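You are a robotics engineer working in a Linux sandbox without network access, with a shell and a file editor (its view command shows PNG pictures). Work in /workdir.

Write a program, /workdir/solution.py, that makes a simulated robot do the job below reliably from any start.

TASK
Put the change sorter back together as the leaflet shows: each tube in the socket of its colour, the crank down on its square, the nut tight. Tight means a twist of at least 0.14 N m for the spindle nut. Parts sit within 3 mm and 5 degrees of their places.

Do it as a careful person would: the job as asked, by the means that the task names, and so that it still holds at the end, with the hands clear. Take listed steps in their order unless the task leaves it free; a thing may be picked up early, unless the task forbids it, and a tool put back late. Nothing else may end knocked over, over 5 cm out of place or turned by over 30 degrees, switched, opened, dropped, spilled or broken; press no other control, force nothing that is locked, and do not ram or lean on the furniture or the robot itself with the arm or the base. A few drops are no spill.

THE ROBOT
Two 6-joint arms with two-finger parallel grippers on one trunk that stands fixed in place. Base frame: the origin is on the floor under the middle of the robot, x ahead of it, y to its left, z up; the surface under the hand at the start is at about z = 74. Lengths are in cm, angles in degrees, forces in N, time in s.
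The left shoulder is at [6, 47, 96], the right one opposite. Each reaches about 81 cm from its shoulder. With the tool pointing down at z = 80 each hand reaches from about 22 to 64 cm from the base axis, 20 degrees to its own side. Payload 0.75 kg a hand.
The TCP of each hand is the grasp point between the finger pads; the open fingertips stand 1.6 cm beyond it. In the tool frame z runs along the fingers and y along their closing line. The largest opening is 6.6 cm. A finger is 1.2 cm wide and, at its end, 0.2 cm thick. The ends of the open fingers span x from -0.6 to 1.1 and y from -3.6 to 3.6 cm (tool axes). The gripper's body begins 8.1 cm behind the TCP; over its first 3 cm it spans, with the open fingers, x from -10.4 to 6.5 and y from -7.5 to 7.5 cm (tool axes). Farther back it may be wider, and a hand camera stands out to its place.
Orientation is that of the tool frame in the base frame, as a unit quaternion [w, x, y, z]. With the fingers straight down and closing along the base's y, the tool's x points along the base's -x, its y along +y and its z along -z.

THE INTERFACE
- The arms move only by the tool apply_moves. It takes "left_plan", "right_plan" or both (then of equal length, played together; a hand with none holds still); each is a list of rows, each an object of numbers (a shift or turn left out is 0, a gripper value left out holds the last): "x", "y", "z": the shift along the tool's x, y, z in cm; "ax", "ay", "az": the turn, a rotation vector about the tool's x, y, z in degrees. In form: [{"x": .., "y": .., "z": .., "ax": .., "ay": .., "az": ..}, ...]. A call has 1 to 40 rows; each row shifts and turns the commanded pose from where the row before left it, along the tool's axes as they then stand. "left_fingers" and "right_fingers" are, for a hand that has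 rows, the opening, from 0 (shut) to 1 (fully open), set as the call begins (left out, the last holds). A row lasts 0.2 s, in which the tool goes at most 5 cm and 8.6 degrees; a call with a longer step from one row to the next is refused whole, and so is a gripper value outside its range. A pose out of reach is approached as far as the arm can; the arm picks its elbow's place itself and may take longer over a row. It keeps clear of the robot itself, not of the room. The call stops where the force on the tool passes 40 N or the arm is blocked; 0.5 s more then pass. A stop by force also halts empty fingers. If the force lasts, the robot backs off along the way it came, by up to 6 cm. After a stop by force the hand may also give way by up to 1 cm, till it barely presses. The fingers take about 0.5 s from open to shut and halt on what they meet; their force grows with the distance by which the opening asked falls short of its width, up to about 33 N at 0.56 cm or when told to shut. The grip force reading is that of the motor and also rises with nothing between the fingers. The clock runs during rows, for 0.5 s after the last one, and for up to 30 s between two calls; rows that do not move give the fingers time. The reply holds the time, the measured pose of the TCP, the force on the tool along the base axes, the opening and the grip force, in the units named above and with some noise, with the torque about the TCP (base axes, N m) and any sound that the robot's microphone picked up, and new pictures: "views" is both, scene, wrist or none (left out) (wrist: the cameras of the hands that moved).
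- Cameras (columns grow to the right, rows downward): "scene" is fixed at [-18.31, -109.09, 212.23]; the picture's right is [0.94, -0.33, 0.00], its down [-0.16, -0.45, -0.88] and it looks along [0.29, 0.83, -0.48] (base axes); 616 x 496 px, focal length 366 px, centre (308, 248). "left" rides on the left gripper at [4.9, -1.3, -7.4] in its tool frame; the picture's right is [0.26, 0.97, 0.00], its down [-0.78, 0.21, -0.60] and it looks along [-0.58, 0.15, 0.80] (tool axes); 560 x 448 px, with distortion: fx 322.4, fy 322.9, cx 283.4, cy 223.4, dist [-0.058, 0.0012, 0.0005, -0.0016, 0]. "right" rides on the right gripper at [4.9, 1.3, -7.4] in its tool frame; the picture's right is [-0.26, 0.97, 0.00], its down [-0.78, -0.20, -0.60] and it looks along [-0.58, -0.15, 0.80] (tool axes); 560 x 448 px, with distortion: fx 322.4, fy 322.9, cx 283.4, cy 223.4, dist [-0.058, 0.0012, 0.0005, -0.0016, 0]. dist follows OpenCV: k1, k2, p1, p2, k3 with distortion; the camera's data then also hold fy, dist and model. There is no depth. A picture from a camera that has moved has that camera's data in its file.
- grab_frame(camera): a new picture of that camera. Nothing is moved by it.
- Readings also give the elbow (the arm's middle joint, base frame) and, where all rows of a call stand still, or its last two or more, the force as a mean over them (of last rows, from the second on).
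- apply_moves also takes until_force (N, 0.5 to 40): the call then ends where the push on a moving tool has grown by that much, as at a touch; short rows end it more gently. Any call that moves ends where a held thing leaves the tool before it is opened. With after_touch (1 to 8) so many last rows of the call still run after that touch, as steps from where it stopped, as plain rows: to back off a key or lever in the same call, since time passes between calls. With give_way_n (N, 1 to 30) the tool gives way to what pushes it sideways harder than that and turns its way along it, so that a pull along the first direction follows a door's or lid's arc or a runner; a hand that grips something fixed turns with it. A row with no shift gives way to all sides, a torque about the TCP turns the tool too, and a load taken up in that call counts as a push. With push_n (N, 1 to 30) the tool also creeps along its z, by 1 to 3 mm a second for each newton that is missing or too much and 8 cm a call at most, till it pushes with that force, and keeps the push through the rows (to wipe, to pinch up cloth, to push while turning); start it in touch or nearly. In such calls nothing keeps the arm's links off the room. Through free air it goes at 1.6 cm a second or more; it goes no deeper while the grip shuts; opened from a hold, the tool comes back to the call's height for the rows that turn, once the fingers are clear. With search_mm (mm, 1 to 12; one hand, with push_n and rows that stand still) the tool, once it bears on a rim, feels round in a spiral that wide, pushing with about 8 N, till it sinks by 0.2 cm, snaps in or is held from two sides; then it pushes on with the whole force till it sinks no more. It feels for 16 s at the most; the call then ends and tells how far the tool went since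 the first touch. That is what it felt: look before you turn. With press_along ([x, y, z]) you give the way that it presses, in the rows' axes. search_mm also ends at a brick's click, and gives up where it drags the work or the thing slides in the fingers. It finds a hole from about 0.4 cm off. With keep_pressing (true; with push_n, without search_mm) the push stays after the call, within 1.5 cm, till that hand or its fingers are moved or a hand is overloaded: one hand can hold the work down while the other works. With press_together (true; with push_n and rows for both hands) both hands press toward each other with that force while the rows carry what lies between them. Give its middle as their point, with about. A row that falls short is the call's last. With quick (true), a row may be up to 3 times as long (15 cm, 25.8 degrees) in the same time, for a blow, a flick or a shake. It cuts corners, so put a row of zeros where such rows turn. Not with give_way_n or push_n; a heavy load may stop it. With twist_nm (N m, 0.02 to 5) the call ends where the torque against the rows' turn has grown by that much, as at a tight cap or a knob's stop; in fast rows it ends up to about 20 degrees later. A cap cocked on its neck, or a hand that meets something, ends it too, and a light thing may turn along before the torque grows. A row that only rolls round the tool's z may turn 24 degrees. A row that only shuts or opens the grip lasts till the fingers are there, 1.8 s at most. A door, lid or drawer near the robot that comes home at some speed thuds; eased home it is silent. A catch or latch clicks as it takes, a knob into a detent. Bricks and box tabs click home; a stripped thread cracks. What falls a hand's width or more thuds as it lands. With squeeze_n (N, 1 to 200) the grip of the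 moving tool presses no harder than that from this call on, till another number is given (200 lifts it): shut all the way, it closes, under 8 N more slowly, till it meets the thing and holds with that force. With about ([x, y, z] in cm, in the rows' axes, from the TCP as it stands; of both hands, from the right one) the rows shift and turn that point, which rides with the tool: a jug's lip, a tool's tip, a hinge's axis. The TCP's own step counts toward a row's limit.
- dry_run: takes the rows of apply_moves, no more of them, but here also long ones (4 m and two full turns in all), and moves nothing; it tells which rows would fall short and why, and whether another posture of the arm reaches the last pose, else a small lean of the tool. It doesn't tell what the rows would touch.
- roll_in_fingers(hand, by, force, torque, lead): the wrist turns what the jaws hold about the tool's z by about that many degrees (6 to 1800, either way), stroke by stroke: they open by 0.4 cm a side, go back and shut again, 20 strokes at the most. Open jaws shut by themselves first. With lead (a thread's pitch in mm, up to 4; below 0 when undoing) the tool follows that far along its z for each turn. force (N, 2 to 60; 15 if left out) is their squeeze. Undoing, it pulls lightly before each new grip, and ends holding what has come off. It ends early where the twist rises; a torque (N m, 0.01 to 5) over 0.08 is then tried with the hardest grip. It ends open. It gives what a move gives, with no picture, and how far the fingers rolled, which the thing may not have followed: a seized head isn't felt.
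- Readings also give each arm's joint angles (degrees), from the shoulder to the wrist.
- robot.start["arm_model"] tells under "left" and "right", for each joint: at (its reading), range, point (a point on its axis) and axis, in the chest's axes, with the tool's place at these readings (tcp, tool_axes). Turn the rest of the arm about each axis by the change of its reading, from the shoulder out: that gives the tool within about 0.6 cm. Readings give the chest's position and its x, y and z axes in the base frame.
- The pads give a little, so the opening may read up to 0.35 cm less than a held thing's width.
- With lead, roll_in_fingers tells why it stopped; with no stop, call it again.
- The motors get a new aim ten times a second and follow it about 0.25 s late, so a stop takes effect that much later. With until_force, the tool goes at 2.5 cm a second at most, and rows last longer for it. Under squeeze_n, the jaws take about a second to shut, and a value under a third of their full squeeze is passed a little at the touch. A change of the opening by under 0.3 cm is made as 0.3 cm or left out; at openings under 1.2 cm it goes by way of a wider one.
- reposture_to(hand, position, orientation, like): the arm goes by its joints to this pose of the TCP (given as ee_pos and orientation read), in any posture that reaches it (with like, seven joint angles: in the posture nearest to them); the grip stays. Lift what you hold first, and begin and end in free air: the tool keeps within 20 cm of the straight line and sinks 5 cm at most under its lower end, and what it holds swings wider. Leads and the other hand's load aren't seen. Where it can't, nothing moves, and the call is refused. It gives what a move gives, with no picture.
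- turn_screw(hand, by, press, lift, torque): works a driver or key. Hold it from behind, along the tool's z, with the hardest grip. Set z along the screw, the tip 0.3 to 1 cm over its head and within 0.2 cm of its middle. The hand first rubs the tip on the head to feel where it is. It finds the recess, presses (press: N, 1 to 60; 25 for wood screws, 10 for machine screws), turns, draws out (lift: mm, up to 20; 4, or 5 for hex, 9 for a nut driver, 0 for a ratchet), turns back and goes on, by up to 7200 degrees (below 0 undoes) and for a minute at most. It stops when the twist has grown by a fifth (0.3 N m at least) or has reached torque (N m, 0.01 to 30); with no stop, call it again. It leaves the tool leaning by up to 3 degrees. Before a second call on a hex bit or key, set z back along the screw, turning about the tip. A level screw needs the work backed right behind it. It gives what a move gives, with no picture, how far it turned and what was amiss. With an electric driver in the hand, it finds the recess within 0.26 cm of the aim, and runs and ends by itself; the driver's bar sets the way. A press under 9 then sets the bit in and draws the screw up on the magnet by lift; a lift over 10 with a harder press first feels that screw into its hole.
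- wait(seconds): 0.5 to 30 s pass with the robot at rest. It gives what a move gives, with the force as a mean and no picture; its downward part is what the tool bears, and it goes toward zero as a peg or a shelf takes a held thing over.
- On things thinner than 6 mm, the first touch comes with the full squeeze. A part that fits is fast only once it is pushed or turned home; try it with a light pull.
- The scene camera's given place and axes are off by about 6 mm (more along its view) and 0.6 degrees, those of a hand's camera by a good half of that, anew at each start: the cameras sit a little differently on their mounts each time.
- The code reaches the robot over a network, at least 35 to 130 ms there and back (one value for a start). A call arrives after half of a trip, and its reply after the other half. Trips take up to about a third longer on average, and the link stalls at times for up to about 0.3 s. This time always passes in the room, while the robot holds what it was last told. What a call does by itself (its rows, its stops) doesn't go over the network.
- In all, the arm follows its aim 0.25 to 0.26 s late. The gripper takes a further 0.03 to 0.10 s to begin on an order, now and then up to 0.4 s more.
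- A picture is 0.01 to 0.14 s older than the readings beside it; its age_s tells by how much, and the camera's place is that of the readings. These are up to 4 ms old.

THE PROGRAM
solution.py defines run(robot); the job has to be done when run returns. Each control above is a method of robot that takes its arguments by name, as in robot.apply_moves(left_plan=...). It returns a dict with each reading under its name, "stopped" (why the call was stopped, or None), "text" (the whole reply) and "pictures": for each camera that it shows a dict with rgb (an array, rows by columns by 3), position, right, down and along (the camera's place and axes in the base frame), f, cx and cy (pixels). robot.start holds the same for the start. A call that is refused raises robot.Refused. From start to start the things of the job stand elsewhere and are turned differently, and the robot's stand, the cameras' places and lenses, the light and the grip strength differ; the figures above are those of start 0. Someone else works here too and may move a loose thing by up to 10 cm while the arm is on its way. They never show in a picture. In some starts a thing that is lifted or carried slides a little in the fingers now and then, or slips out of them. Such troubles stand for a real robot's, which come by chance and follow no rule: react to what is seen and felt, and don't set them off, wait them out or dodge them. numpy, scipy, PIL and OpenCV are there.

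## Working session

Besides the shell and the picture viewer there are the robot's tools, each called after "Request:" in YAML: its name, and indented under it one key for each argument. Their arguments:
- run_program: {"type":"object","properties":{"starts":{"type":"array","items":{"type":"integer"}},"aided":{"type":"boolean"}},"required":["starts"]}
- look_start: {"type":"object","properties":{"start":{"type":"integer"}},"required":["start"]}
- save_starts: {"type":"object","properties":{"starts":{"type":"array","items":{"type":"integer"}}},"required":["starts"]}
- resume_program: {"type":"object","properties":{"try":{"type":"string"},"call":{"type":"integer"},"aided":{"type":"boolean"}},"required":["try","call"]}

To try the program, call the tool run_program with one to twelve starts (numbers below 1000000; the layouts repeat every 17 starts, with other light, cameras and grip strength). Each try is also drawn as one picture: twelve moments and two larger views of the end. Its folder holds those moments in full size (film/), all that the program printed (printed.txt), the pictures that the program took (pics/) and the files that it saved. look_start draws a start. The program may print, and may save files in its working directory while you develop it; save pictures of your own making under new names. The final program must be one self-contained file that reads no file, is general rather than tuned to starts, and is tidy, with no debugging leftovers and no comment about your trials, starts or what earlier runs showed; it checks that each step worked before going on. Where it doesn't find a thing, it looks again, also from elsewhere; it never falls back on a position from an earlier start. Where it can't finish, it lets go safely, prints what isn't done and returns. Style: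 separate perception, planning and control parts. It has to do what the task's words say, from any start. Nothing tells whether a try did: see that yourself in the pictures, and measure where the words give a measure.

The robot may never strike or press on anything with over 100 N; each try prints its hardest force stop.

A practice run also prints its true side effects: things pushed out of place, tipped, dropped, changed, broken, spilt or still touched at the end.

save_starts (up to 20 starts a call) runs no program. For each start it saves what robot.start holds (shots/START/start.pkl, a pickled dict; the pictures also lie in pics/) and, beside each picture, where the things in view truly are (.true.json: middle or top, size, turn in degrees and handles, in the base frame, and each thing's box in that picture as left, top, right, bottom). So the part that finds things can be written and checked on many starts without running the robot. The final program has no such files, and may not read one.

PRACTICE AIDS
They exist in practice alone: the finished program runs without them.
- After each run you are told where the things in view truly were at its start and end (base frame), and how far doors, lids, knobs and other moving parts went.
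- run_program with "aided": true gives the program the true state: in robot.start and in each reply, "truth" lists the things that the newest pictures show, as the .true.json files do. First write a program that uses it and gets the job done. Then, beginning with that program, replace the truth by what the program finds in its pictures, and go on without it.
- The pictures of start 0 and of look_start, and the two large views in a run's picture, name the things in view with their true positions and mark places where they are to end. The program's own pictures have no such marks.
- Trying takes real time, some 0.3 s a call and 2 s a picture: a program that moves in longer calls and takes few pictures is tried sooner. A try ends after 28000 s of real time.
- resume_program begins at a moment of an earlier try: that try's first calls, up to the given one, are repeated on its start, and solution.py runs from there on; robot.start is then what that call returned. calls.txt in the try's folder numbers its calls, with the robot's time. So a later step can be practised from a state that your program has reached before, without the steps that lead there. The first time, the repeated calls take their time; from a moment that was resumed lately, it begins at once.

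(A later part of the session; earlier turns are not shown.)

```bash
cd /workdir; cat src/g_workbench.py; cat runs/056_start364/log.txt | tail -60; tail -50 runs/056_start364/looks.txt
```

```text
# =============================================================================
# Control: both arms, with their cameras, among the parts
# =============================================================================

class Workbench:
    """Looks, and moves either hand clear of everything that is known to be on the table."""

    LEAFLET = Shape(9, Box((70, 100), (-60, 18), (0, 27), GLASS))
    SURVEY_VIEWS = 36

    def __init__(self, robot):
        self.robot = robot
        self.world = World(robot.start)
        self.vision = Vision(self.world, robot.start)
        self.arms = {hand: Arm(robot, hand, self.world.read) for hand in HANDS}
        self.random = np.random.default_rng(1)
        self.pictures = []
        self.front = -np.inf    # the least x to which the table is known to reach
        self.wary = True        # whether to keep above wherever a missing part might stand

    def held(self, hand):
        return [name for name in self.world.parts() if self.world.holders[name] == hand]

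    def missing(self):
        return [name for name in PARTS if not self.world.knows(name)]

    def obstacles(self, hand=None, without=(), ahead=()):
        """What may be in the way of a hand, with the postures ahead of the other; with no hand, the things alone."""
        world, table = self.world, self.world.pose('table')
        bodies = [(PARTS[name].shape, world.pose(name)) for name in world.parts()
                  if name not in without and world.holders[name] != hand]
        bodies += [(self.LEAFLET, table), (PLINTH, np.eye(4))]
        if self.missing() and self.wary:
            height = max(PARTS[name].shape.high[2] for name in self.missing()) + 0.5
            bodies.append((Shape(9, Box((17, 95), (-70, 70), (0, height), GLASS)), table))
            bodies += [(Shape(9, Box(*zip(PARTS[name].shape.low, PARTS[name].shape.high), GLASS)), pose)
                       for name, pose in self.vision.last_poses.items() if name in self.missing()]
        balls = None
        if hand:
            other = OTHER_HAND[hand]
            postures = np.vstack([world.joints[other], *ahead])
            centres, radii = world.linkages[other].balls(postures, hand_balls(world.openings[other], coarse=True))
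            balls = np.concatenate(centres), np.tile(radii, len(postures))
        return Obstacles(table[2, 3], bodies, balls, self.front)

    def carried(self, hand, opening=None):
        """Balls, in the tool's axes, that cover a hand and what it holds."""
        balls = [hand_balls(max(opening or 0, self.world.openings[hand]))]
        for name in self.held(hand):
            points = transform(self.world.pose(name, hand), PARTS[name].shape.samples)
            balls.append(np.c_[points, np.full(len(points), 0.2)])
        return np.vstack(balls)

    def look(self, *hands):
        """Takes and reads pictures; returns the names of the parts that were seen."""
        reply = self.robot.apply_moves(views='wrist', **{hand + '_plan': [{}] for hand in hands})
        for arm in self.arms.values():
            arm.note(reply)
        for name in self.held('left') + self.held('right'):
            self.world.loosen(name, self.world.play(name, 0.04))
        self.pictures = [self.vision.develop(hand, reply['pictures'][hand]) for hand in hands]
        if self.vision.rough:
            return self.vision.get_bearings(reply, self.pictures)
        return self.vision.update(self.pictures)

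    def make_way(self, hand, postures):
        """Sends the other arm to rest if it is near any of these postures."""
        if self.crowded(hand, postures):
            self.rest(OTHER_HAND[hand])

    def crowded(self, hand, joints):
        other_arm = Obstacles(0, [], self.obstacles(hand).balls)
        return other_arm.arm_clearance(self.world.linkages[hand], joints, self.carried(hand)).min() < 1.0

    def travel(self, hand, goal, opening=None, yield_way=True):
        """Takes an arm round the obstacles to these joint angles; tells if there was a way."""
        arm, linkage = self.arms[hand], self.world.linkages[hand]
        route = None
        if not self.crowded(hand, goal):
            route = plan_route(linkage, arm.joints, goal, self.carried(hand, opening), self.obstacles(hand))
        if route is None:
            return yield_way and self.rest(OTHER_HAND[hand]) and self.travel(hand, goal, opening, False)
        path = []
        for leg, (first, second) in enumerate(zip([arm.joints, *route], route)):
            if np.abs(second - first).max() > 0.01:
                line = linkage.line(first, second, 2.2 if leg in (0, len(route) - 1) else 4.2, 7.4)
                path += [(first + line[0]) / 2, *line[:-1], (np.vstack([first, line])[-2] + second) / 2, second]
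        fingers = {} if opening is None or self.held(hand) else {hand + '_fingers': opening / FULL_OPENING}
        arm.follow(path or [goal], **fingers)
        return True

    def rest(self, hand):
        return self.travel(hand, resting_joints(self.world.linkages[hand]), yield_way=False)

    def line_to(self, hand, pose, step):
        """Joint angles that take a tool straight to a pose."""
        start = self.world.pose(hand)
        twist = pose_twist(inverse(start) @ pose)
        count = int(np.max(np.divide(gap(start, pose), [step, 3 * step]))) + 1
        return self.reach(hand, np.array([start @ twist_pose(twist * (i + 1) / count) for i in range(count)]))

    def reach(self, hand, tools, tolerance=0.4):
        """Joint angles that bring a tool this near to each of the poses."""
        linkage = self.world.linkages[hand]
        path = np.clip(linkage.solve(tools, JOINT_LOW[2]), JOINT_LOW - 4, JOINT_HIGH + 1)
        if np.linalg.norm((linkage.tool(path) - tools)[..., :3, 3], axis=-1).max() > tolerance:
            raise Trouble(f'the {hand} hand cannot reach far enough')
        return path

    def back_off(self, hand):
        """Draws a hand back along its fingers, or as nearly so as it can."""
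        tools = self.world.pose(hand) @ shift(z=-np.arange(1, APPROACH + 0.1))
        self.arms[hand].follow(self.reach(hand, tools, np.inf))

    def glide(self, hand, pose, step=1.5, **options):
        self.arms[hand].follow(self.line_to(hand, pose, step), **options)

    def settle(self, hand, pose, tolerance, point=(0, 0, 0), tries=3):
        """Glides to a pose, and corrects until a point of the tool is near enough its place."""
        for _ in range(tries):
            self.glide(hand, pose)
            if gap(pose @ shift(*point), self.world.pose(hand) @ shift(*point))[0] < tolerance:
                break

    def view(self, hand, points, weights, style, across=None, opening=FULL_OPENING, ahead=()):
        """Brings a hand's camera to where it sees the points; tells if it got there."""
        here = self.arms[hand].joints
        views = plan_view(self.world.linkages[hand], here, self.vision.lenses[hand],
                          points, weights, style, self.obstacles(hand, ahead=ahead), self.random, across)
        return any(np.allclose(joints, here) or self.travel(hand, joints, opening, False) for joints in views)

    def points_on(self, name, count):
        points = transform(self.world.pose(name), PARTS[name].shape.samples)
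        return points[::len(points) // count + 1]

    def inspect(self, hand, name, style=CLOSE_VIEW):
        """Looks closely at a part; tells if it was seen."""
        points = self.points_on(name, 80)
        return self.view(hand, points, np.ones(len(points)), style) and name in self.look(hand)

    def coverage(self, picture, spots):
        """How well, from 0 to 1, a picture would show a part that stood on each of the spots."""
        camera = self.world.pose(picture.hand + ' camera')
        local = transform(inverse(camera), np.array([spots, spots + [0, 0, 5]]))
        ranges = np.linalg.norm(local[0], axis=1)
        return (picture.lens.sees(local, picture.cover, 25).all(0) * np.minimum(45 / ranges, 1) ** 2
                * (camera[2, 3] - spots[:, 2] > 0.66 * ranges) * ~self.obstacles().hides(spots, camera[:3, 3]))

    def lose_missed(self):
        """Gives up the places of parts that are no longer seen there; of a holder before what it holds."""
        world, vision = self.world, self.vision
        for name in world.parts():
            if (world.knows(name) and vision.misses[name] >= 2 and name not in vision.fitted
                    and world.holders[name] not in HANDS):
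                vision.lose(name)

    def survey(self):
        """Looks over the table from changing places until every part on it is accounted for."""
        spots = TABLE_SPOTS + [0, 0, TABLE_LEVEL + 1.5]
        spots = spots[self.LEAFLET.distance(TABLE_SPOTS) > 0]
        coverage = np.zeros(len(spots))
        for count in range(self.SURVEY_VIEWS):
            self.lose_missed()
            if not (self.vision.rough or self.missing()):
                return
            points, weights, style, across = spots, 0.3 ** coverage, SURVEY_VIEW, None
            for name, pose in self.vision.last_poses.items():
                if name in self.missing():
                    weights = np.where(np.linalg.norm(spots[:, :2] - pose[:2, 3], axis=1) < 14,
                                       13 * 0.3 ** coverage, weights)
            for search in list(self.vision.searches.values())[:count % 9 < 6 and self.world.knows('base')]:
                points = transform(self.world.pose('table'), search.likely_places(200))
                weights, style = np.ones(len(points)), SEARCH_VIEW
                across = self.world.pose(self.pictures[0].hand + ' camera')[:3, 3]
            shares = {hand: weights * np.interp(points[:, 1] * SIDE[hand], [-16, 0], [1e-6, 1]) for hand in HANDS}
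            if count % 3 == 0:
                hand = max(HANDS, key=lambda hand: shares[hand].sum() / (5 if self.held(hand) else 1))
                self.rest(OTHER_HAND[hand])
            self.view(hand, points, shares[hand], style, across, FULL_OPENING - 1.2 * (count % 2))
            self.look(hand)
            coverage += self.coverage(self.pictures[0], spots)
            if points is spots:
                coverage += 0.15 * shares[hand] / shares[hand].max()
        raise Defeat('not found: ' + ', '.join(self.missing()))
307  991 stroke True
312 1008 stroke True
316 1023 stroke True
317 1024 strokes True 0.55 []
321 1040 stroke True
326 1056 stroke True
330 1071 stroke True
331 1072 strokes True 0.45 []
336 1090 stroke True
342 1108 stroke True
347 1125 stroke True
348 1126 strokes True 0.36 []
352 1141 stroke True
358 1160 stroke True
363 1176 stroke True
364 1177 strokes True 0.27 []
369 1195 stroke True
375 1213 stroke True
379 1228 stroke True
380 1229 strokes True 0.17 []
384 1244 stroke True
389 1260 stroke True
390 1261 strokes True 0.12 []
394 1274 stroke True
399 1287 stroke True
404 1301 stroke True
410 1316 stroke True
415 1330 stroke True
416 1330 strokes True 0.02 []
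420 1344 stroke True
425 1357 stroke True
431 1372 stroke True
436 1385 stroke True
437 1386 strokes False 0.02 []
444 1396 twists [0.09 0.05 0.12 0.09 0.08 0.08 0.02] 0.00
448 1405 centre -0.02
455 1415 twists [0.23 0.14 0.1  0.09 0.21 0.21 0.15] 0.08
458 1422 strokes False 0.01 [0.23]
460 1426 missed nut 3.11
465 1435 missed nut 3.14
470 1444 missed nut 3.09
473 1449 trouble the fingers miss the nut
477 1455 station nut base left 12.32 110
487 1487 stroke True
493 1503 stroke True
498 1518 stroke True
499 1518 strokes False 0.02 []
506 1529 twists [0.07 0.09 0.12 0.1  0.06 0.06 0.05] 0.00
510 1537 centre 0.01
512 1541 twists [0.05 0.32] 0.07
515 1546 strokes False 0.02 [0.32]
517 1550 centre -0.01
519 1553 twists [0.1  0.25] 0.07
522 1558 strokes False 0.02 [0.32 0.25]
523 1562 CHECKPOINT done nut
523 1562 crank turned 5.91
523 1562 station crank base left 0.96 0.00
527 1570 station crank base left 0.99 0.00
531 1578 station crank base left 1.09 0.00
543 1612 UNDONE ['crank']
237 r:cran 0.94/0.67/1.00
239 l:base 0.45/0.59/0.55 l:bowl 0.94/0.76/0.82 l:disc 0.46/0.56/0.65 l:rail 0.23/0.54/0.32! l:dime 0.20/0.77/0.70 l:penn 0.31/0.60/0.12! l:cran 0.75/0.74/0.95 r:bowl 0.19/0.70/1.00 r:disc 0.16/0.46/0.93 r:stan 0.28/0.74/0.89 r:cran 0.94/0.58/0.99
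241 l:base 0.43/0.58/0.54 l:bowl 0.93/0.77/0.82 l:disc 0.46/0.55/0.57 l:rail 0.23/0.53/0.29! l:dime 0.20/0.77/0.69 l:penn 0.31/0.58/0.08! l:cran 0.75/0.66/0.94 r:bowl 0.31/0.63/0.98 r:disc 0.19/0.57/0.65 r:stan 0.27/0.68/0.97 r:cran 0.94/0.61/0.99
244 l:base 0.45/0.58/0.56 l:bowl 0.85/0.76/0.80 l:disc 0.28/0.48/0.37! l:rail 0.23/0.55/0.32! l:dime 0.20/0.77/0.71 l:penn 0.31/0.57/0.14! l:cran 0.69/0.62/1.00 r:bowl 0.28/0.66/0.99 r:disc 0.32/0.60/0.36 r:cran 0.85/0.62/0.98
248 l:base 0.45/0.60/0.59 l:bowl 0.85/0.78/0.83 l:disc 0.29/0.49/0.48 l:rail 0.23/0.54/0.33! l:dime 0.21/0.77/0.78 l:penn 0.32/0.59/0.15! l:cran 0.94/0.61/1.00 r:bowl 0.40/0.80/1.00 r:disc 0.33/0.70/0.51 r:stan 0.44/0.70/0.94 r:cran 0.91/0.67/1.00
251 l:base 0.12/0.35/0.66! l:quar 0.17/0.56/0.00! l:nut 1.00/0.71/1.00
253 l:nut 1.00/0.69/1.00
258 l:nut 0.83/0.79/1.00
262 l:bowl 0.27/0.78/1.00 l:disc 0.22/0.66/0.82 l:stan 1.00/0.71/0.95 l:nut 0.83/0.77/1.00 l:cran 0.70/0.67/1.00 r:base 0.57/0.59/0.48 r:bowl 0.93/0.72/0.86 r:disc 0.20/0.52/0.48 r:rail 0.55/0.63/0.97 r:quar 0.22/0.82/0.97 r:nick 0.20/0.61/0.42 r:stan 0.41/0.73/0.92 r:nut 0.84/0.63/0.86 r:cran 0.96/0.63/0.90
264 l:bowl 0.27/0.76/1.00 l:disc 0.26/0.59/0.85 l:stan 1.00/0.72/0.94 l:nut 0.83/0.70/1.00 l:cran 0.63/0.64/1.00 r:base 0.57/0.59/0.49 r:bowl 0.93/0.74/0.85 r:disc 0.20/0.49/0.59 r:rail 0.55/0.62/0.96 r:quar 0.22/0.81/0.98 r:nick 0.20/0.68/0.60 r:stan 0.41/0.74/0.91 r:nut 0.74/0.74/0.97 r:cran 0.96/0.63/0.85
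268 l:bowl 0.29/0.73/0.99 l:disc 0.26/0.54/0.79 l:stan 0.98/0.72/0.93 l:nut 0.83/0.70/1.00 l:cran 0.54/0.62/0.60 r:base 0.56/0.58/0.48 r:bowl 0.93/0.73/0.82 r:disc 0.20/0.50/0.37! r:rail 0.55/0.63/0.95 r:quar 0.22/0.81/0.96 r:nick 0.20/0.61/0.48 r:stan 0.41/0.72/0.88 r:nut 0.58/0.81/0.97 r:cran 0.96/0.63/0.89
270 l:bowl 0.27/0.74/1.00 l:disc 0.27/0.58/0.86 l:stan 0.99/0.72/0.95 l:nut 0.83/0.71/1.00 l:cran 0.61/0.65/1.00 r:base 0.57/0.57/0.51 r:bowl 0.93/0.75/0.82 r:disc 0.18/0.51/0.38! r:rail 0.55/0.60/0.95 r:quar 0.22/0.81/0.98 r:nick 0.20/0.70/0.62 r:stan 0.41/0.73/0.88 r:nut 0.75/0.70/0.96 r:cran 0.96/0.64/0.86
274 l:bowl 0.29/0.73/1.00 l:disc 0.26/0.55/0.82 l:stan 0.95/0.72/0.93 l:nut 0.82/0.70/1.00 l:cran 0.53/0.62/0.60 r:base 0.55/0.59/0.48 r:bowl 0.93/0.73/0.81 r:disc 0.19/0.51/0.34! r:rail 0.55/0.60/0.94 r:quar 0.22/0.85/0.96 r:nick 0.20/0.66/0.58 r:stan 0.41/0.75/0.90 r:nut 0.57/0.74/0.97 r:cran 0.96/0.63/0.91
279 l:bowl 0.25/0.61/0.58 l:disc 0.28/0.29/0.42! l:nut 0.79/0.73/0.99 l:cran 0.73/0.63/1.00 r:base 0.55/0.54/0.54 r:bowl 0.93/0.75/0.85 r:disc 0.20/0.51/0.44 r:rail 0.57/0.59/0.93 r:quar 0.21/0.78/0.96 r:nick 0.20/0.65/0.27 r:stan 0.42/0.71/0.91 r:nut 0.79/0.65/0.66 r:cran 0.96/0.62/0.97
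283 l:bowl 0.24/0.71/0.73 l:disc 0.27/0.40/0.51! l:rail 0.14/0.78/1.00 l:nut 1.00/0.73/0.99 l:cran 0.75/0.70/1.00 r:base 0.53/0.54/0.60 r:bowl 0.93/0.74/0.87 r:disc 0.19/0.52/0.52 r:rail 0.57/0.61/0.95 r:quar 0.22/0.81/0.97 r:nick 0.20/0.60/0.58 r:stan 0.42/0.71/0.88 r:nut 1.00/0.82/0.98 r:cran 0.95/0.63/0.99
286 l:bowl 0.28/0.75/0.96 l:disc 0.22/0.50/0.77 l:stan 1.00/0.69/0.94 l:nut 1.00/0.66/1.00 l:cran 0.74/0.66/1.00 r:base 0.57/0.61/0.67 r:bowl 0.52/0.82/0.92 r:disc 0.30/0.65/0.52 r:rail 0.30/0.63/0.60 r:quar 0.18/0.51/0.96 r:stan 1.00/0.69/0.90 r:nut 1.00/0.79/0.95 r:cran 0.89/0.65/1.00
288 l:bowl 0.28/0.73/1.00 l:disc 0.24/0.56/0.85 l:stan 1.00/0.72/0.95 l:nut 1.00/0.70/1.00 l:cran 0.65/0.65/1.00 r:base 0.58/0.60/0.69 r:bowl 0.52/0.82/0.90 r:disc 0.31/0.65/0.48 r:rail 0.30/0.63/0.60 r:quar 0.18/0.53/0.98 r:stan 1.00/0.70/0.90 r:nut 1.00/0.76/0.96 r:cran 0.89/0.64/0.98
294 l:bowl 0.30/0.69/1.00 l:disc 0.27/0.56/0.83 l:stan 0.87/0.72/0.93 l:nut 1.00/0.71/1.00 l:cran 0.62/0.62/0.81 r:base 0.58/0.61/0.65 r:bowl 0.52/0.81/0.91 r:disc 0.30/0.63/0.47 r:rail 0.31/0.64/0.60 r:quar 0.18/0.56/0.92 r:stan 1.00/0.69/0.87 r:nut 0.63/0.75/0.96 r:cran 0.85/0.66/0.98
303 l:bowl 0.30/0.69/0.99 l:disc 0.26/0.54/0.77 l:stan 0.83/0.70/0.92 l:nut 1.00/0.71/1.00 l:cran 0.55/0.62/0.68 r:base 0.58/0.59/0.64 r:bowl 0.52/0.83/0.87 r:disc 0.30/0.62/0.39 r:rail 0.32/0.64/0.60 r:quar 0.18/0.59/0.94 r:stan 1.00/0.70/0.86 r:nut 0.60/0.76/0.89 r:cran 0.83/0.64/1.00
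308 l:bowl 0.29/0.70/1.00 l:disc 0.26/0.52/0.82 l:stan 0.87/0.71/0.93 l:nut 1.00/0.71/1.00 l:cran 0.58/0.64/0.71 r:base 0.58/0.60/0.69 r:bowl 0.53/0.83/0.90 r:disc 0.30/0.65/0.52 r:rail 0.32/0.64/0.60 r:quar 0.18/0.56/0.95 r:stan 1.00/0.71/0.89 r:nut 0.60/0.75/0.96 r:cran 0.84/0.65/1.00
317 l:bowl 0.30/0.71/1.00 l:disc 0.26/0.53/0.76 l:stan 0.87/0.72/0.92 l:nut 1.00/0.69/1.00 l:cran 0.58/0.63/0.85 r:base 0.58/0.60/0.66 r:bowl 0.53/0.83/0.89 r:disc 0.29/0.64/0.46 r:rail 0.32/0.64/0.60 r:quar 0.18/0.54/0.99 r:stan 1.00/0.70/0.86 r:nut 0.57/0.82/0.91 r:cran 0.81/0.65/1.00
322 l:bowl 0.30/0.70/1.00 l:disc 0.25/0.52/0.70 l:stan 0.82/0.73/0.92 l:nut 1.00/0.71/1.00 l:cran 0.57/0.60/0.51 r:base 0.58/0.59/0.68 r:bowl 0.53/0.83/0.89 r:disc 0.29/0.67/0.46 r:rail 0.32/0.63/0.60 r:quar 0.18/0.57/0.95 r:stan 1.00/0.70/0.88 r:nut 0.66/0.78/0.93 r:cran 0.80/0.65/1.00
331 l:bowl 0.31/0.69/1.00 l:disc 0.26/0.52/0.79 l:stan 0.79/0.73/0.93 l:nut 1.00/0.73/1.00 l:cran 0.60/0.62/0.94 r:base 0.58/0.59/0.66 r:bowl 0.53/0.83/0.90 r:disc 0.27/0.61/0.40 r:rail 0.32/0.64/0.60 r:quar 0.18/0.52/0.95 r:stan 1.00/0.70/0.85 r:nut 0.60/0.77/0.93 r:cran 0.74/0.65/0.99
337 l:bowl 0.29/0.69/1.00 l:disc 0.25/0.52/0.74 l:stan 0.88/0.72/0.93 l:nut 1.00/0.72/1.00 l:cran 0.60/0.63/0.92 r:base 0.58/0.60/0.69 r:bowl 0.53/0.83/0.89 r:disc 0.29/0.64/0.47 r:rail 0.32/0.64/0.60 r:quar 0.18/0.53/0.92 r:stan 1.00/0.70/0.87 r:nut 0.60/0.75/0.95 r:cran 0.80/0.64/0.99
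348 l:bowl 0.31/0.69/1.00 l:disc 0.25/0.50/0.73 l:stan 0.82/0.73/0.93 l:nut 1.00/0.73/1.00 l:cran 0.62/0.63/0.86 r:base 0.58/0.61/0.70 r:bowl 0.53/0.83/0.89 r:disc 0.27/0.63/0.42 r:rail 0.32/0.65/0.60 r:quar 0.18/0.52/0.93 r:stan 1.00/0.71/0.88 r:nut 0.64/0.76/0.98 r:cran 0.76/0.65/0.99
353 l:bowl 0.31/0.68/1.00 l:disc 0.26/0.46/0.74 l:stan 0.76/0.74/0.92 l:nut 1.00/0.73/0.98 l:cran 0.61/0.62/0.91 r:base 0.58/0.60/0.69 r:bowl 0.53/0.83/0.87 r:disc 0.25/0.62/0.47 r:rail 0.32/0.67/0.60 r:quar 0.18/0.54/0.97 r:stan 1.00/0.71/0.88 r:nut 0.64/0.78/0.98 r:cran 0.70/0.66/1.00
364 l:bowl 0.31/0.71/1.00 l:disc 0.26/0.51/0.73 l:stan 0.75/0.73/0.92 l:nut 1.00/0.74/0.97 l:cran 0.60/0.64/0.87 r:base 0.57/0.60/0.68 r:bowl 0.53/0.84/0.90 r:disc 0.25/0.59/0.40 r:rail 0.32/0.67/0.60 r:quar 0.18/0.50/0.95 r:stan 1.00/0.70/0.88 r:nut 0.65/0.80/0.98 r:cran 0.69/0.67/1.00
370 l:bowl 0.30/0.70/0.99 l:disc 0.26/0.50/0.71 l:stan 0.76/0.73/0.93 l:nut 1.00/0.74/0.98 l:cran 0.60/0.62/0.75 r:base 0.57/0.59/0.69 r:bowl 0.53/0.84/0.91 r:disc 0.24/0.56/0.44 r:rail 0.32/0.67/0.60 r:quar 0.18/0.54/0.97 r:stan 1.00/0.70/0.88 r:nut 0.60/0.77/0.97 r:cran 0.68/0.68/0.99
380 l:bowl 0.30/0.69/1.00 l:disc 0.23/0.47/0.71 l:stan 0.81/0.73/0.93 l:nut 1.00/0.71/1.00 l:cran 0.57/0.62/0.73 r:base 0.57/0.60/0.70 r:bowl 0.53/0.83/0.90 r:disc 0.24/0.57/0.53 r:rail 0.32/0.66/0.60 r:quar 0.18/0.53/0.95 r:stan 1.00/0.70/0.88 r:nut 0.60/0.78/0.97 r:cran 0.74/0.67/0.99
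390 l:bowl 0.31/0.69/1.00 l:disc 0.23/0.48/0.72 l:stan 0.78/0.73/0.92 l:nut 1.00/0.70/1.00 l:cran 0.55/0.60/0.76 r:base 0.56/0.60/0.65 r:bowl 0.53/0.83/0.89 r:disc 0.23/0.55/0.43 r:rail 0.32/0.65/0.60 r:quar 0.18/0.57/0.97 r:stan 1.00/0.70/0.87 r:nut 0.60/0.78/0.91 r:cran 0.69/0.67/1.00
395 l:bowl 0.30/0.70/1.00 l:disc 0.22/0.46/0.71 l:stan 0.79/0.73/0.92 l:nut 1.00/0.73/1.00 l:cran 0.56/0.60/0.83 r:base 0.56/0.60/0.68 r:bowl 0.53/0.84/0.91 r:disc 0.23/0.55/0.47 r:rail 0.32/0.66/0.60 r:quar 0.18/0.58/0.96 r:stan 1.00/0.70/0.87 r:nut 0.60/0.80/0.96 r:cran 0.71/0.68/1.00
405 l:bowl 0.27/0.69/1.00 l:disc 0.23/0.45/0.75 l:stan 0.75/0.73/0.93 l:nut 1.00/0.73/0.97 l:cran 0.58/0.62/0.73 r:base 0.56/0.59/0.66 r:bowl 0.53/0.83/0.89 r:disc 0.22/0.56/0.37 r:rail 0.32/0.65/0.60 r:quar 0.18/0.54/0.96 r:stan 1.00/0.69/0.85 r:nut 0.65/0.79/0.96 r:cran 0.66/0.69/1.00
416 l:bowl 0.29/0.70/1.00 l:disc 0.21/0.45/0.68 l:stan 0.75/0.73/0.93 l:nut 1.00/0.72/1.00 l:cran 0.52/0.59/1.00 r:base 0.56/0.61/0.67 r:bowl 0.54/0.83/0.91 r:disc 0.22/0.56/0.41 r:rail 0.32/0.65/0.60 r:quar 0.18/0.53/0.92 r:stan 1.00/0.70/0.86 r:nut 0.60/0.77/0.95 r:cran 0.68/0.69/0.97
426 l:bowl 0.27/0.70/0.94 l:disc 0.23/0.35/0.74! l:stan 0.75/0.74/0.93 l:nut 1.00/0.74/0.95 l:cran 0.54/0.54/0.36 r:base 0.56/0.60/0.66 r:bowl 0.54/0.83/0.90 r:disc 0.21/0.58/0.41 r:rail 0.32/0.65/0.60 r:quar 0.18/0.54/0.96 r:stan 1.00/0.70/0.86 r:nut 0.64/0.78/0.97 r:cran 0.65/0.68/0.97
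437 l:bowl 0.25/0.72/0.98 l:disc 0.23/0.32/0.24! l:stan 0.73/0.73/0.91 l:nut 1.00/0.70/0.92 l:cran 0.51/0.16/0.60! r:base 0.58/0.60/0.69 r:bowl 0.53/0.78/0.84 r:disc 0.21/0.50/0.52 r:rail 0.32/0.65/0.60 r:quar 0.18/0.55/0.95 r:stan 1.00/0.70/0.89 r:nut 0.60/0.76/0.97 r:cran 0.66/0.24/0.36!
458 l:bowl 0.27/0.74/0.99 l:disc 0.24/0.22/0.27! l:stan 0.75/0.75/0.93 l:nut 1.00/0.72/0.90 l:cran 0.59/0.11/0.00! r:base 0.56/0.60/0.69 r:bowl 0.54/0.74/0.79 r:disc 0.23/0.41/0.35! r:rail 0.33/0.64/0.60 r:quar 0.18/0.51/0.96 r:stan 1.00/0.70/0.87 r:nut 0.71/0.80/0.97 r:cran 0.69/0.21/0.32!
463 l:bowl 0.28/0.70/1.00 l:disc 0.18/0.36/0.32! l:stan 0.86/0.71/0.92 l:nut 1.00/0.69/1.00 l:cran 0.54/0.12/0.60! r:base 0.59/0.60/0.67 r:bowl 0.54/0.75/0.79 r:disc 0.24/0.47/0.38! r:rail 0.33/0.64/0.60 r:quar 0.18/0.50/0.95 r:stan 1.00/0.70/0.88 r:nut 0.73/0.76/0.99 r:cran 0.80/0.25/0.45!
468 l:bowl 0.25/0.72/1.00 l:disc 0.16/0.26/0.43! l:stan 0.92/0.71/0.91 l:nut 1.00/0.68/1.00 l:cran 0.53/0.12/0.60! r:base 0.59/0.60/0.67 r:bowl 0.54/0.76/0.78 r:disc 0.24/0.49/0.40! r:rail 0.33/0.64/0.60 r:quar 0.18/0.48/0.95 r:stan 1.00/0.70/0.86 r:nut 0.75/0.75/1.00 r:cran 0.81/0.23/0.49!
473 l:bowl 0.26/0.73/1.00 l:disc 0.17/0.25/0.33! l:stan 0.92/0.73/0.92 l:nut 1.00/0.69/1.00 l:cran 0.53/0.12/0.60! r:base 0.59/0.61/0.72 r:bowl 0.54/0.76/0.84 r:disc 0.24/0.48/0.47 r:rail 0.33/0.65/0.60 r:quar 0.18/0.47/0.93 r:stan 1.00/0.70/0.90 r:nut 0.72/0.74/1.00 r:cran 0.81/0.26/0.49!
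480 l:bowl 0.30/0.79/0.99 l:disc 0.17/0.29/0.11! l:stan 1.00/0.71/0.95 l:nut 1.00/0.71/1.00 l:cran 0.74/0.12/0.00! r:base 0.32/0.61/0.48 r:bowl 0.66/0.67/0.73 r:disc 0.23/0.40/0.48! r:rail 0.56/0.58/0.79 r:stan 0.17/0.71/0.91 r:nut 1.00/0.79/0.98 r:cran 0.81/0.24/0.00!
482 l:bowl 0.30/0.73/0.98 l:disc 0.20/0.22/0.10! l:stan 0.78/0.74/0.93 l:nut 1.00/0.73/1.00 l:cran 0.65/0.15/0.00! r:base 0.32/0.62/0.48 r:bowl 0.66/0.68/0.72 r:disc 0.23/0.42/0.42! r:rail 0.56/0.58/0.80 r:stan 0.17/0.69/0.84 r:nut 1.00/0.75/0.97 r:cran 0.80/0.23/0.00!
488 l:bowl 0.25/0.70/1.00 l:disc 0.22/0.23/0.66! l:stan 0.59/0.74/0.88 l:nut 1.00/0.71/0.91 l:cran 0.62/0.13/0.00! r:base 0.31/0.61/0.47 r:bowl 0.61/0.72/0.76 r:disc 0.22/0.43/0.45! r:rail 0.53/0.63/0.96 r:stan 0.17/0.69/0.97 r:nut 0.67/0.73/0.96 r:cran 0.71/0.24/0.26!
499 l:bowl 0.24/0.70/1.00 l:disc 0.22/0.24/0.26! l:stan 0.57/0.75/0.88 l:nut 1.00/0.75/0.85 l:cran 0.63/0.12/0.00! r:base 0.32/0.61/0.49 r:bowl 0.61/0.72/0.76 r:disc 0.22/0.40/0.39! r:rail 0.52/0.64/1.00 r:stan 0.17/0.67/0.96 r:nut 0.65/0.74/0.99 r:cran 0.68/0.21/0.00!
515 l:bowl 0.24/0.67/1.00 l:disc 0.22/0.19/0.38! l:stan 0.55/0.76/0.90 l:nut 1.00/0.74/0.85 l:cran 0.55/0.19/0.60! r:base 0.31/0.62/0.47 r:bowl 0.61/0.71/0.77 r:disc 0.22/0.43/0.49! r:rail 0.52/0.65/1.00 r:stan 0.18/0.71/0.94 r:nut 0.64/0.74/0.99 r:cran 0.69/0.22/0.00!
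522 l:bowl 0.23/0.67/1.00 l:disc 0.22/0.22/0.37! l:stan 0.55/0.76/0.90 l:nut 1.00/0.75/0.85 l:cran 0.62/0.13/0.00! r:base 0.31/0.63/0.47 r:bowl 0.61/0.73/0.77 r:disc 0.22/0.45/0.40! r:rail 0.53/0.62/0.99 r:stan 0.18/0.71/0.96 r:nut 0.64/0.77/0.96 r:cran 0.67/0.21/0.00!
525 l:bowl 0.24/0.68/0.83 l:disc 0.13/0.36/0.76! l:stan 0.43/0.67/1.00 l:nut 1.00/0.64/1.00 l:cran 0.71/0.15/0.00! r:base 0.31/0.61/0.45 r:bowl 0.64/0.74/0.64 r:disc 0.23/0.46/0.64 r:rail 0.56/0.59/0.80 r:stan 0.18/0.70/0.92 r:nut 1.00/0.77/0.96 r:cran 0.83/0.28/0.24!
529 l:bowl 0.24/0.70/0.88 l:disc 0.15/0.30/0.76! l:stan 0.42/0.68/1.00 l:nut 1.00/0.65/1.00 l:cran 0.73/0.16/0.00! r:base 0.31/0.61/0.46 r:bowl 0.64/0.74/0.64 r:disc 0.23/0.51/0.70 r:rail 0.55/0.58/0.79 r:stan 0.18/0.70/0.95 r:nut 1.00/0.77/0.94 r:cran 0.83/0.28/0.30!
533 l:bowl 0.24/0.70/0.79 l:disc 0.13/0.35/0.82! l:stan 0.31/0.65/1.00 l:nut 1.00/0.62/1.00 l:cran 0.71/0.16/0.00! r:base 0.31/0.61/0.44 r:bowl 0.62/0.74/0.66 r:disc 0.26/0.50/0.67 r:rail 0.55/0.58/0.78 r:stan 0.18/0.68/0.95 r:nut 1.00/0.76/0.98 r:cran 0.76/0.30/0.96!
537 l:base 0.43/0.68/0.83 l:bowl 0.56/0.66/0.98 l:disc 0.16/0.74/0.95 l:rail 0.80/0.74/1.00 l:shie 0.14/0.34/0.60! l:nut 1.00/0.71/1.00 l:cran 0.55/0.16/0.00!
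539 r:base 0.47/0.59/0.56 r:bowl 0.63/0.75/0.79 r:disc 0.23/0.30/0.62! r:rail 0.50/0.63/0.76 r:quar 0.25/0.71/0.71 r:nut 1.00/0.73/0.93 r:cran 0.60/0.24/0.60!
```

```bash
cd /workdir; ls runs/056_start364/; cat runs/056_start364/printed.txt | tail; grep -n "crank" runs/056_start364/*.txt | grep -v looks | head -20; cat dev/lib.py; cat dev/rec.py; cat dev/e27.py
```

```text
calls.txt
cp_101.pkl
cp_109.pkl
cp_125.pkl
cp_141.pkl
cp_154.pkl
cp_162.pkl
cp_17.pkl
cp_178.pkl
cp_193.pkl
cp_208.pkl
cp_226.pkl
cp_241.pkl
cp_248.pkl
cp_264.pkl
cp_32.pkl
cp_40.pkl
cp_523.pkl
cp_56.pkl
cp_63.pkl
cp_78.pkl
cp_86.pkl
film
film.png
log.txt
looks.txt
pics
printed.txt
rec.pkl
solution.py
While fitting the nut: the fingers miss the nut.
While centring the crank: the crank is not on the spindle.
While centring the crank: the crank is not on the spindle.
While centring the crank: the crank is not on the spindle.
runs/056_start364/log.txt:93:227  698 pick crank right 4.44 lean 30 tip 0 disc
runs/056_start364/log.txt:94:235  720 grip crank 3.12 3.20 [0.03 0.00 0.18 | -0.0 0.0 -0.0]
runs/056_start364/log.txt:95:237  724 station crank disc right 2.54 0.00
runs/056_start364/log.txt:96:241  742 CHECKPOINT hover crank
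runs/056_start364/log.txt:97:242  744 aimed crank [0.12 0.00 1.27 | -4.3 4.2 0.9]
runs/056_start364/log.txt:98:244  748 landed crank 0 [-0.01 -0.07 0.03 | -0.2 0.6 -0.1] -0.77 True
runs/056_start364/log.txt:99:245  751 home crank [0.09 -0.06 0.02 | -0.1 0.1 -0.1]
runs/056_start364/log.txt:100:248  757 released crank True [0.04 -0.05 0.02 | -0.3 0.4 0.2] True
runs/056_start364/log.txt:101:248  757 CHECKPOINT done crank
runs/056_start364/log.txt:173:523 1562 crank turned 5.91
runs/056_start364/log.txt:174:523 1562 station crank base left 0.96 0.00
runs/056_start364/log.txt:175:527 1570 station crank base left 0.99 0.00
runs/056_start364/log.txt:176:531 1578 station crank base left 1.09 0.00
runs/056_start364/log.txt:177:543 1612 UNDONE ['crank']
runs/056_start364/printed.txt:2:While centring the crank: the crank is not on the spindle.
runs/056_start364/printed.txt:3:While centring the crank: the crank is not on the spindle.
runs/056_start364/printed.txt:4:While centring the crank: the crank is not on the spindle.
"""dev: loads the src modules into one namespace"""
import os;os.environ['OMP_NUM_THREADS']=os.environ['OPENBLAS_NUM_THREADS']='1'
import glob,sys,time,pickle
sys.path.insert(0,'/workdir/dev')
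for _f in sorted(glob.glob('/workdir/src/*.py')): exec(compile(open(_f).read(),_f,'exec'))
np.set_printoptions(precision=2,suppress=True,linewidth=200)
TRUE={'change sorter base':'base','front shield':'shield','coin rail':'rail','hopper bowl':'bowl','pocket disc':'disc','hand crank':'crank','spindle nut':'nut','shield stand':'stand'}
def true_poses(things):
    out={}
    for t in things:
        n=TRUE.get(t['name'],t['name']);T=shift(*t['centre'][:2],t['foot_top_z'][0])@turn('z',t['yaw'])
        out[n]=T@{'bowl':shift(y=0.45),'crank':shift(x=-0.88)}.get(n,shift())
    if 'shield' in out and 'stand' not in out: out['stand']=out['shield']@shift(z=-.4)
    return out
def layout(s):
    import json
    return true_poses([t for c in ('scene','left','right') for t in json.load(open(f'/workdir/shots/{s%17}/pics/000_{c}.true.json'))['things']])
def records(run):
    d=run if os.path.isdir(str(run)) else glob.glob('/workdir/runs/%s*'%run)[0]
    out=[]
    with open(d+'/rec.pkl','rb') as f:
        while True:
            try: x=pickle.load(f)
            except (EOFError,pickle.UnpicklingError): break
            if x[0]!='note' and x[2].get('pictures'):
                for v in x[2]['pictures'].values(): v['rgb']=cv2.imdecode(v['rgb'],1)
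            out.append(x)
    return out
def montage(ims,cols,path='/workdir/v/a.png',scale=1,labels=None):
    ims=[cv2.resize(i,None,fx=scale,fy=scale,interpolation=cv2.INTER_AREA if scale<1 else cv2.INTER_CUBIC) for i in ims]
    h=max(i.shape[0] for i in ims);w=max(i.shape[1] for i in ims);out=np.zeros((h*-(-len(ims)//cols),w*cols,3),np.uint8)
    for k,i in enumerate(ims):
        y,x=k//cols*h,k%cols*w;out[y:y+i.shape[0],x:x+i.shape[1]]=i[:,:,::-1]
        cv2.putText(out,str(k if labels is None else labels[k]),(x+2,y+14),0,0.5,(0,255,255),1)
    cv2.imwrite(path,out)
def views(run):
    """(hand, reply) of each wrist picture"""
    return [(h,x[2]) for x in records(run) if x[0]!='note' and x[2].get('pictures') for h in x[2]['pictures'] if h!='scene']
def overlay(pic,items,scale=2):
    im=np.clip(pic.image*135,0,255).astype(np.uint8);im=cv2.resize(im,None,fx=scale,fy=scale,interpolation=cv2.INTER_CUBIC)
    for k,(sh,T) in enumerate(items):
        t=trace(sh,T,pic,[x for j,x in enumerate(items) if j!=k])
        for p,w in zip(t.pixels,t.weights): cv2.circle(im,tuple(np.round(((p+0.5)*scale-0.5)*16).astype(int)),10,(255,255,0) if w>.5 else (255,0,255),-1,cv2.LINE_AA,4)
    return im
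def overlay_world(world,pic,scale=2): return overlay(pic,[(PARTS[n].shape,world.pose(n,pic.hand+' camera')) for n in world.parts()],scale)
def plot(series,w=560,h=300,title=''):
    """series: list of (x,y,colour)"""
    X=np.concatenate([s[0] for s in series]);Y=np.concatenate([s[1] for s in series]);im=np.full((h,w,3),255,np.uint8)
    x0,x1,y0,y1=X.min(),X.max()+1e-9,Y.min(),Y.max()+1e-9
    for x,y,c in series:
        P=np.c_[(np.array(x)-x0)/(x1-x0)*(w-20)+10,h-10-(np.array(y)-y0)/(y1-y0)*(h-30)].astype(np.int32)
        cv2.polylines(im,[P],False,c,1)
        for p in P: cv2.circle(im,tuple(map(int,p)),2,c,-1)
    cv2.putText(im,'%s x %.2f..%.2f y %.2f..%.2f'%(title,x0,x1,y0,y1),(30,14),0,.45,(0,0,0),1);return im
def load_job(run,n=None):
    """job as it was after the look at call n (or the last), and that look's pictures"""
    R=records(run);G={'Workbench':type('W',(),{'look':0}),'np':np}
    looks=[(i,x[2]) for i,x in enumerate(R) if x[0]=='note' and x[1]=='look' and (n is None or x[2]['n']<=n)];i,L=looks[-1]
    src=open('/workdir/dev/rec.py').read();src=src[src.index('def _restore'):src.index('def checkpoint')];exec(src,globals())
    reply=[x for x in R[:i] if x[0]=='apply_moves'][-1][2]
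    class Rb: start=reply
    j=_restore(Rb,L['state']);pics=[j.bench.vision.develop(h,reply['pictures'][h]) for h in HANDS if h in reply['pictures']];j.bench.pictures=pics
    return j,pics
def note(*a): print(*[np.r_[x[:3],np.degrees(x[3:])] if isinstance(x,np.ndarray) and x.shape==(6,) else x for x in a])
def checkpoint(*a): pass

# ---- dev only: recorder, checkpoints
import pickle as _pk, time as _tm, os as _os, glob as _gl, traceback as _tb, copy as _cp
np.set_printoptions(precision=2,suppress=True,linewidth=200)
class Rec:
    def __init__(s,robot):
        s._r=robot;s.Refused=robot.Refused;s.start=robot.start;s.n=0;s.f=open('rec.pkl','wb');s.t0=_tm.time();s._put('start',{},robot.start)
    def _put(s,name,kw,r):
        r=dict(r);s.clock=r.get('clock',0);s.last=r
        if r.get('pictures'): r['pictures']={k:{**v,'rgb':cv2.imencode('.png',v['rgb'],[cv2.IMWRITE_PNG_COMPRESSION,1])[1]} for k,v in r['pictures'].items()}
        _pk.dump((name,kw,r,_tm.time()-s.t0),s.f);s.f.flush()
    def note(s,tag,x): _pk.dump(('note',tag,x,_tm.time()-s.t0),s.f);s.f.flush()
    def __getattr__(s,name):
        def call(**kw):
            s.n+=1;r=getattr(s._r,name)(**kw);s._put(name,kw,r);return r
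        return call
_G={}
def _fmt(x):
    if isinstance(x,np.ndarray) and x.shape==(6,): return '[%.2f %.2f %.2f | %.1f %.1f %.1f]'%(*x[:3],*np.degrees(x[3:]))
    return '%.2f'%x if isinstance(x,float) else str(x)
def note(*a):
    r=_G['robot'];open('log.txt','a').write('%3d %4.0f '%(r.n,r.clock)+' '.join(map(_fmt,a))+'\n')
def _plain(o,skip=()):
    return {k:v for k,v in o.__dict__.items() if k not in skip}
def _state():
    j=_G['job'];b=j.bench;w=b.world
    return dict(world=_plain(w,['linkages']),errors={h:w.linkages[h].errors for h in HANDS},vision=_plain(b.vision,['world','lenses','log','searches','first_looks']),
      lenses={h:_plain(b.vision.lenses[h]) for h in HANDS},arms={h:_plain(b.arms[h],['robot','on_reply','nominal','reply']) for h in HANDS},
      bench=_plain(b,['robot','world','vision','arms','pictures']),job=_plain(j,['bench','world']))
def _restore(robot,S):
    class R0: pass
    r0=R0();r0.start=dict(robot.start);r0.start['pictures']={h:dict(f=1,cx=1,cy=1,rgb=np.zeros((2,2,3))) for h in HANDS}
    b=Workbench(r0);j=Assembly(b);b.robot=robot;w=b.world;w.__dict__.update(S['world']);b.vision.__dict__.update(S['vision']);b.__dict__.update(S['bench']);j.__dict__.update(S['job'])
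    for h in HANDS: w.linkages[h].errors=S['errors'][h];b.vision.lenses[h].__dict__.update(S['lenses'][h]);b.arms[h].__dict__.update(S['arms'][h]);b.arms[h].robot=robot
    b.vision.rough=S['vision'].get('rough',False)
    if isinstance(b.vision.fitted,set): b.vision.fitted={n:w.pose(n,'base') for n in b.vision.fitted}
    return j
def checkpoint(tag):
    r=_G['robot'];_pk.dump(_state(),open('cp_%d.pkl'%r.n,'wb'));note('CHECKPOINT',tag)
_look0=Workbench.look
def _look(self,*hands):
    self.vision.log=[];r=_look0(self,*hands);rb=_G['robot'];w=self.world
    rb.note('look',dict(n=rb.n,state=_state(),log=[(h,n,tuple(s)) for h,n,s in self.vision.log]))
    open('looks.txt','a').write('%3d '%rb.n+' '.join('%s:%s %.2f/%.2f/%.2f%s'%(h[0],n[:4],s.shown,s.edges,s.colours,'' if is_good(s) else '!') for h,n,s in self.vision.log)+'\n')
    return r
Workbench.look=_look
def begin(robot,resume=None):
    robot=_G['robot']=Rec(robot)
    if resume:
        robot.n=resume[1];j=_restore(robot,_pk.load(open(_gl.glob('/workdir/runs/%s*'%resume[0])[0]+'/cp_%d.pkl'%resume[1],'rb')))
    else: j=Assembly(Workbench(robot))
    _G['job']=j;return j
# dev: full job; made-up drops for start numbers 100..299; resumes
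import re as _re
_S=int(_re.search(r'start(\d+)',_os.getcwd()).group(1))
_rng=np.random.default_rng(_S);_drops={};_skip=set()
if 100<=_S<300:
    for _n in SEATS:
        if _rng.random()<(0.35 if 'tube' in _n else 0.65):
            _u=_rng.random();_drops[_n]=5 if _u<.3 else 7+int(_rng.integers(4,12)) if _u<.9 else 7+int(_rng.integers(12,25))
_send0=Arm._send
def _send(self,rows,**o):
    held=_G['job'].bench.held(self.hand) if 'job' in _G else []
    if held and held[0] in _drops and len(rows)>3:
        name=held[0];d=_drops[name]
        if d>=len(rows): _drops[name]-=len(rows)
        else:
            del _drops[name]
            _send0(self,rows[:max(d,1)],**o)
            self.note(self.robot.apply_moves(**{self.hand+'_plan':[{}],self.hand+'_fingers':min((self.opening+1.0)/6.6,1)}))
            self.take_over();self.shut();note('DROP',name,_G['job'].world.pose(name)[:3,3],self.opening)
            raise Trouble('made-up drop')
    _send0(self,rows,**o)
Arm._send=_send
_missing0=Workbench.missing
Workbench.missing=lambda s:[n for n in _missing0(s) if n not in _skip]
_fit0=Assembly.fit
def _fit(self,name):
    try: _fit0(self,name)
    except Defeat as e:
        note('DEFEAT',name,e)
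        if not (100<=_S<300) or name in('bowl','disc','crank','nut'): raise
        _skip.add(name);self.bench.vision.searches.pop(name,None);self.bench.vision.last_poses.pop(name,None)
Assembly.fit=_fit
RESUME={108:('050_start108',329,['bowl']),111:('050_start111',288,['bowl']),110:('050_start110',200,['rail'])}
def run(robot):
    try:
        if robot.start['clock']>5:
            r,n,todo=RESUME[_S];_drops.clear();_skip.update(['quarter tube'] if _S==111 else [])
            j=begin(robot,(r,n));j.bench.vision.searches={}
            for a in j.bench.arms.values(): a.take_over()
            j.recover()
            if j.bench.vision.searches: j.bench.look('right')
            try:
                for n in todo: j.fit(n);checkpoint('done '+n)
            except (Trouble,Defeat) as e: note('TROUBLE',e)
            j.withdraw()
        else:
            j=begin(robot);note('drops',_drops);note('UNDONE',j.run())
    except Exception: note(_tb.format_exc())
```

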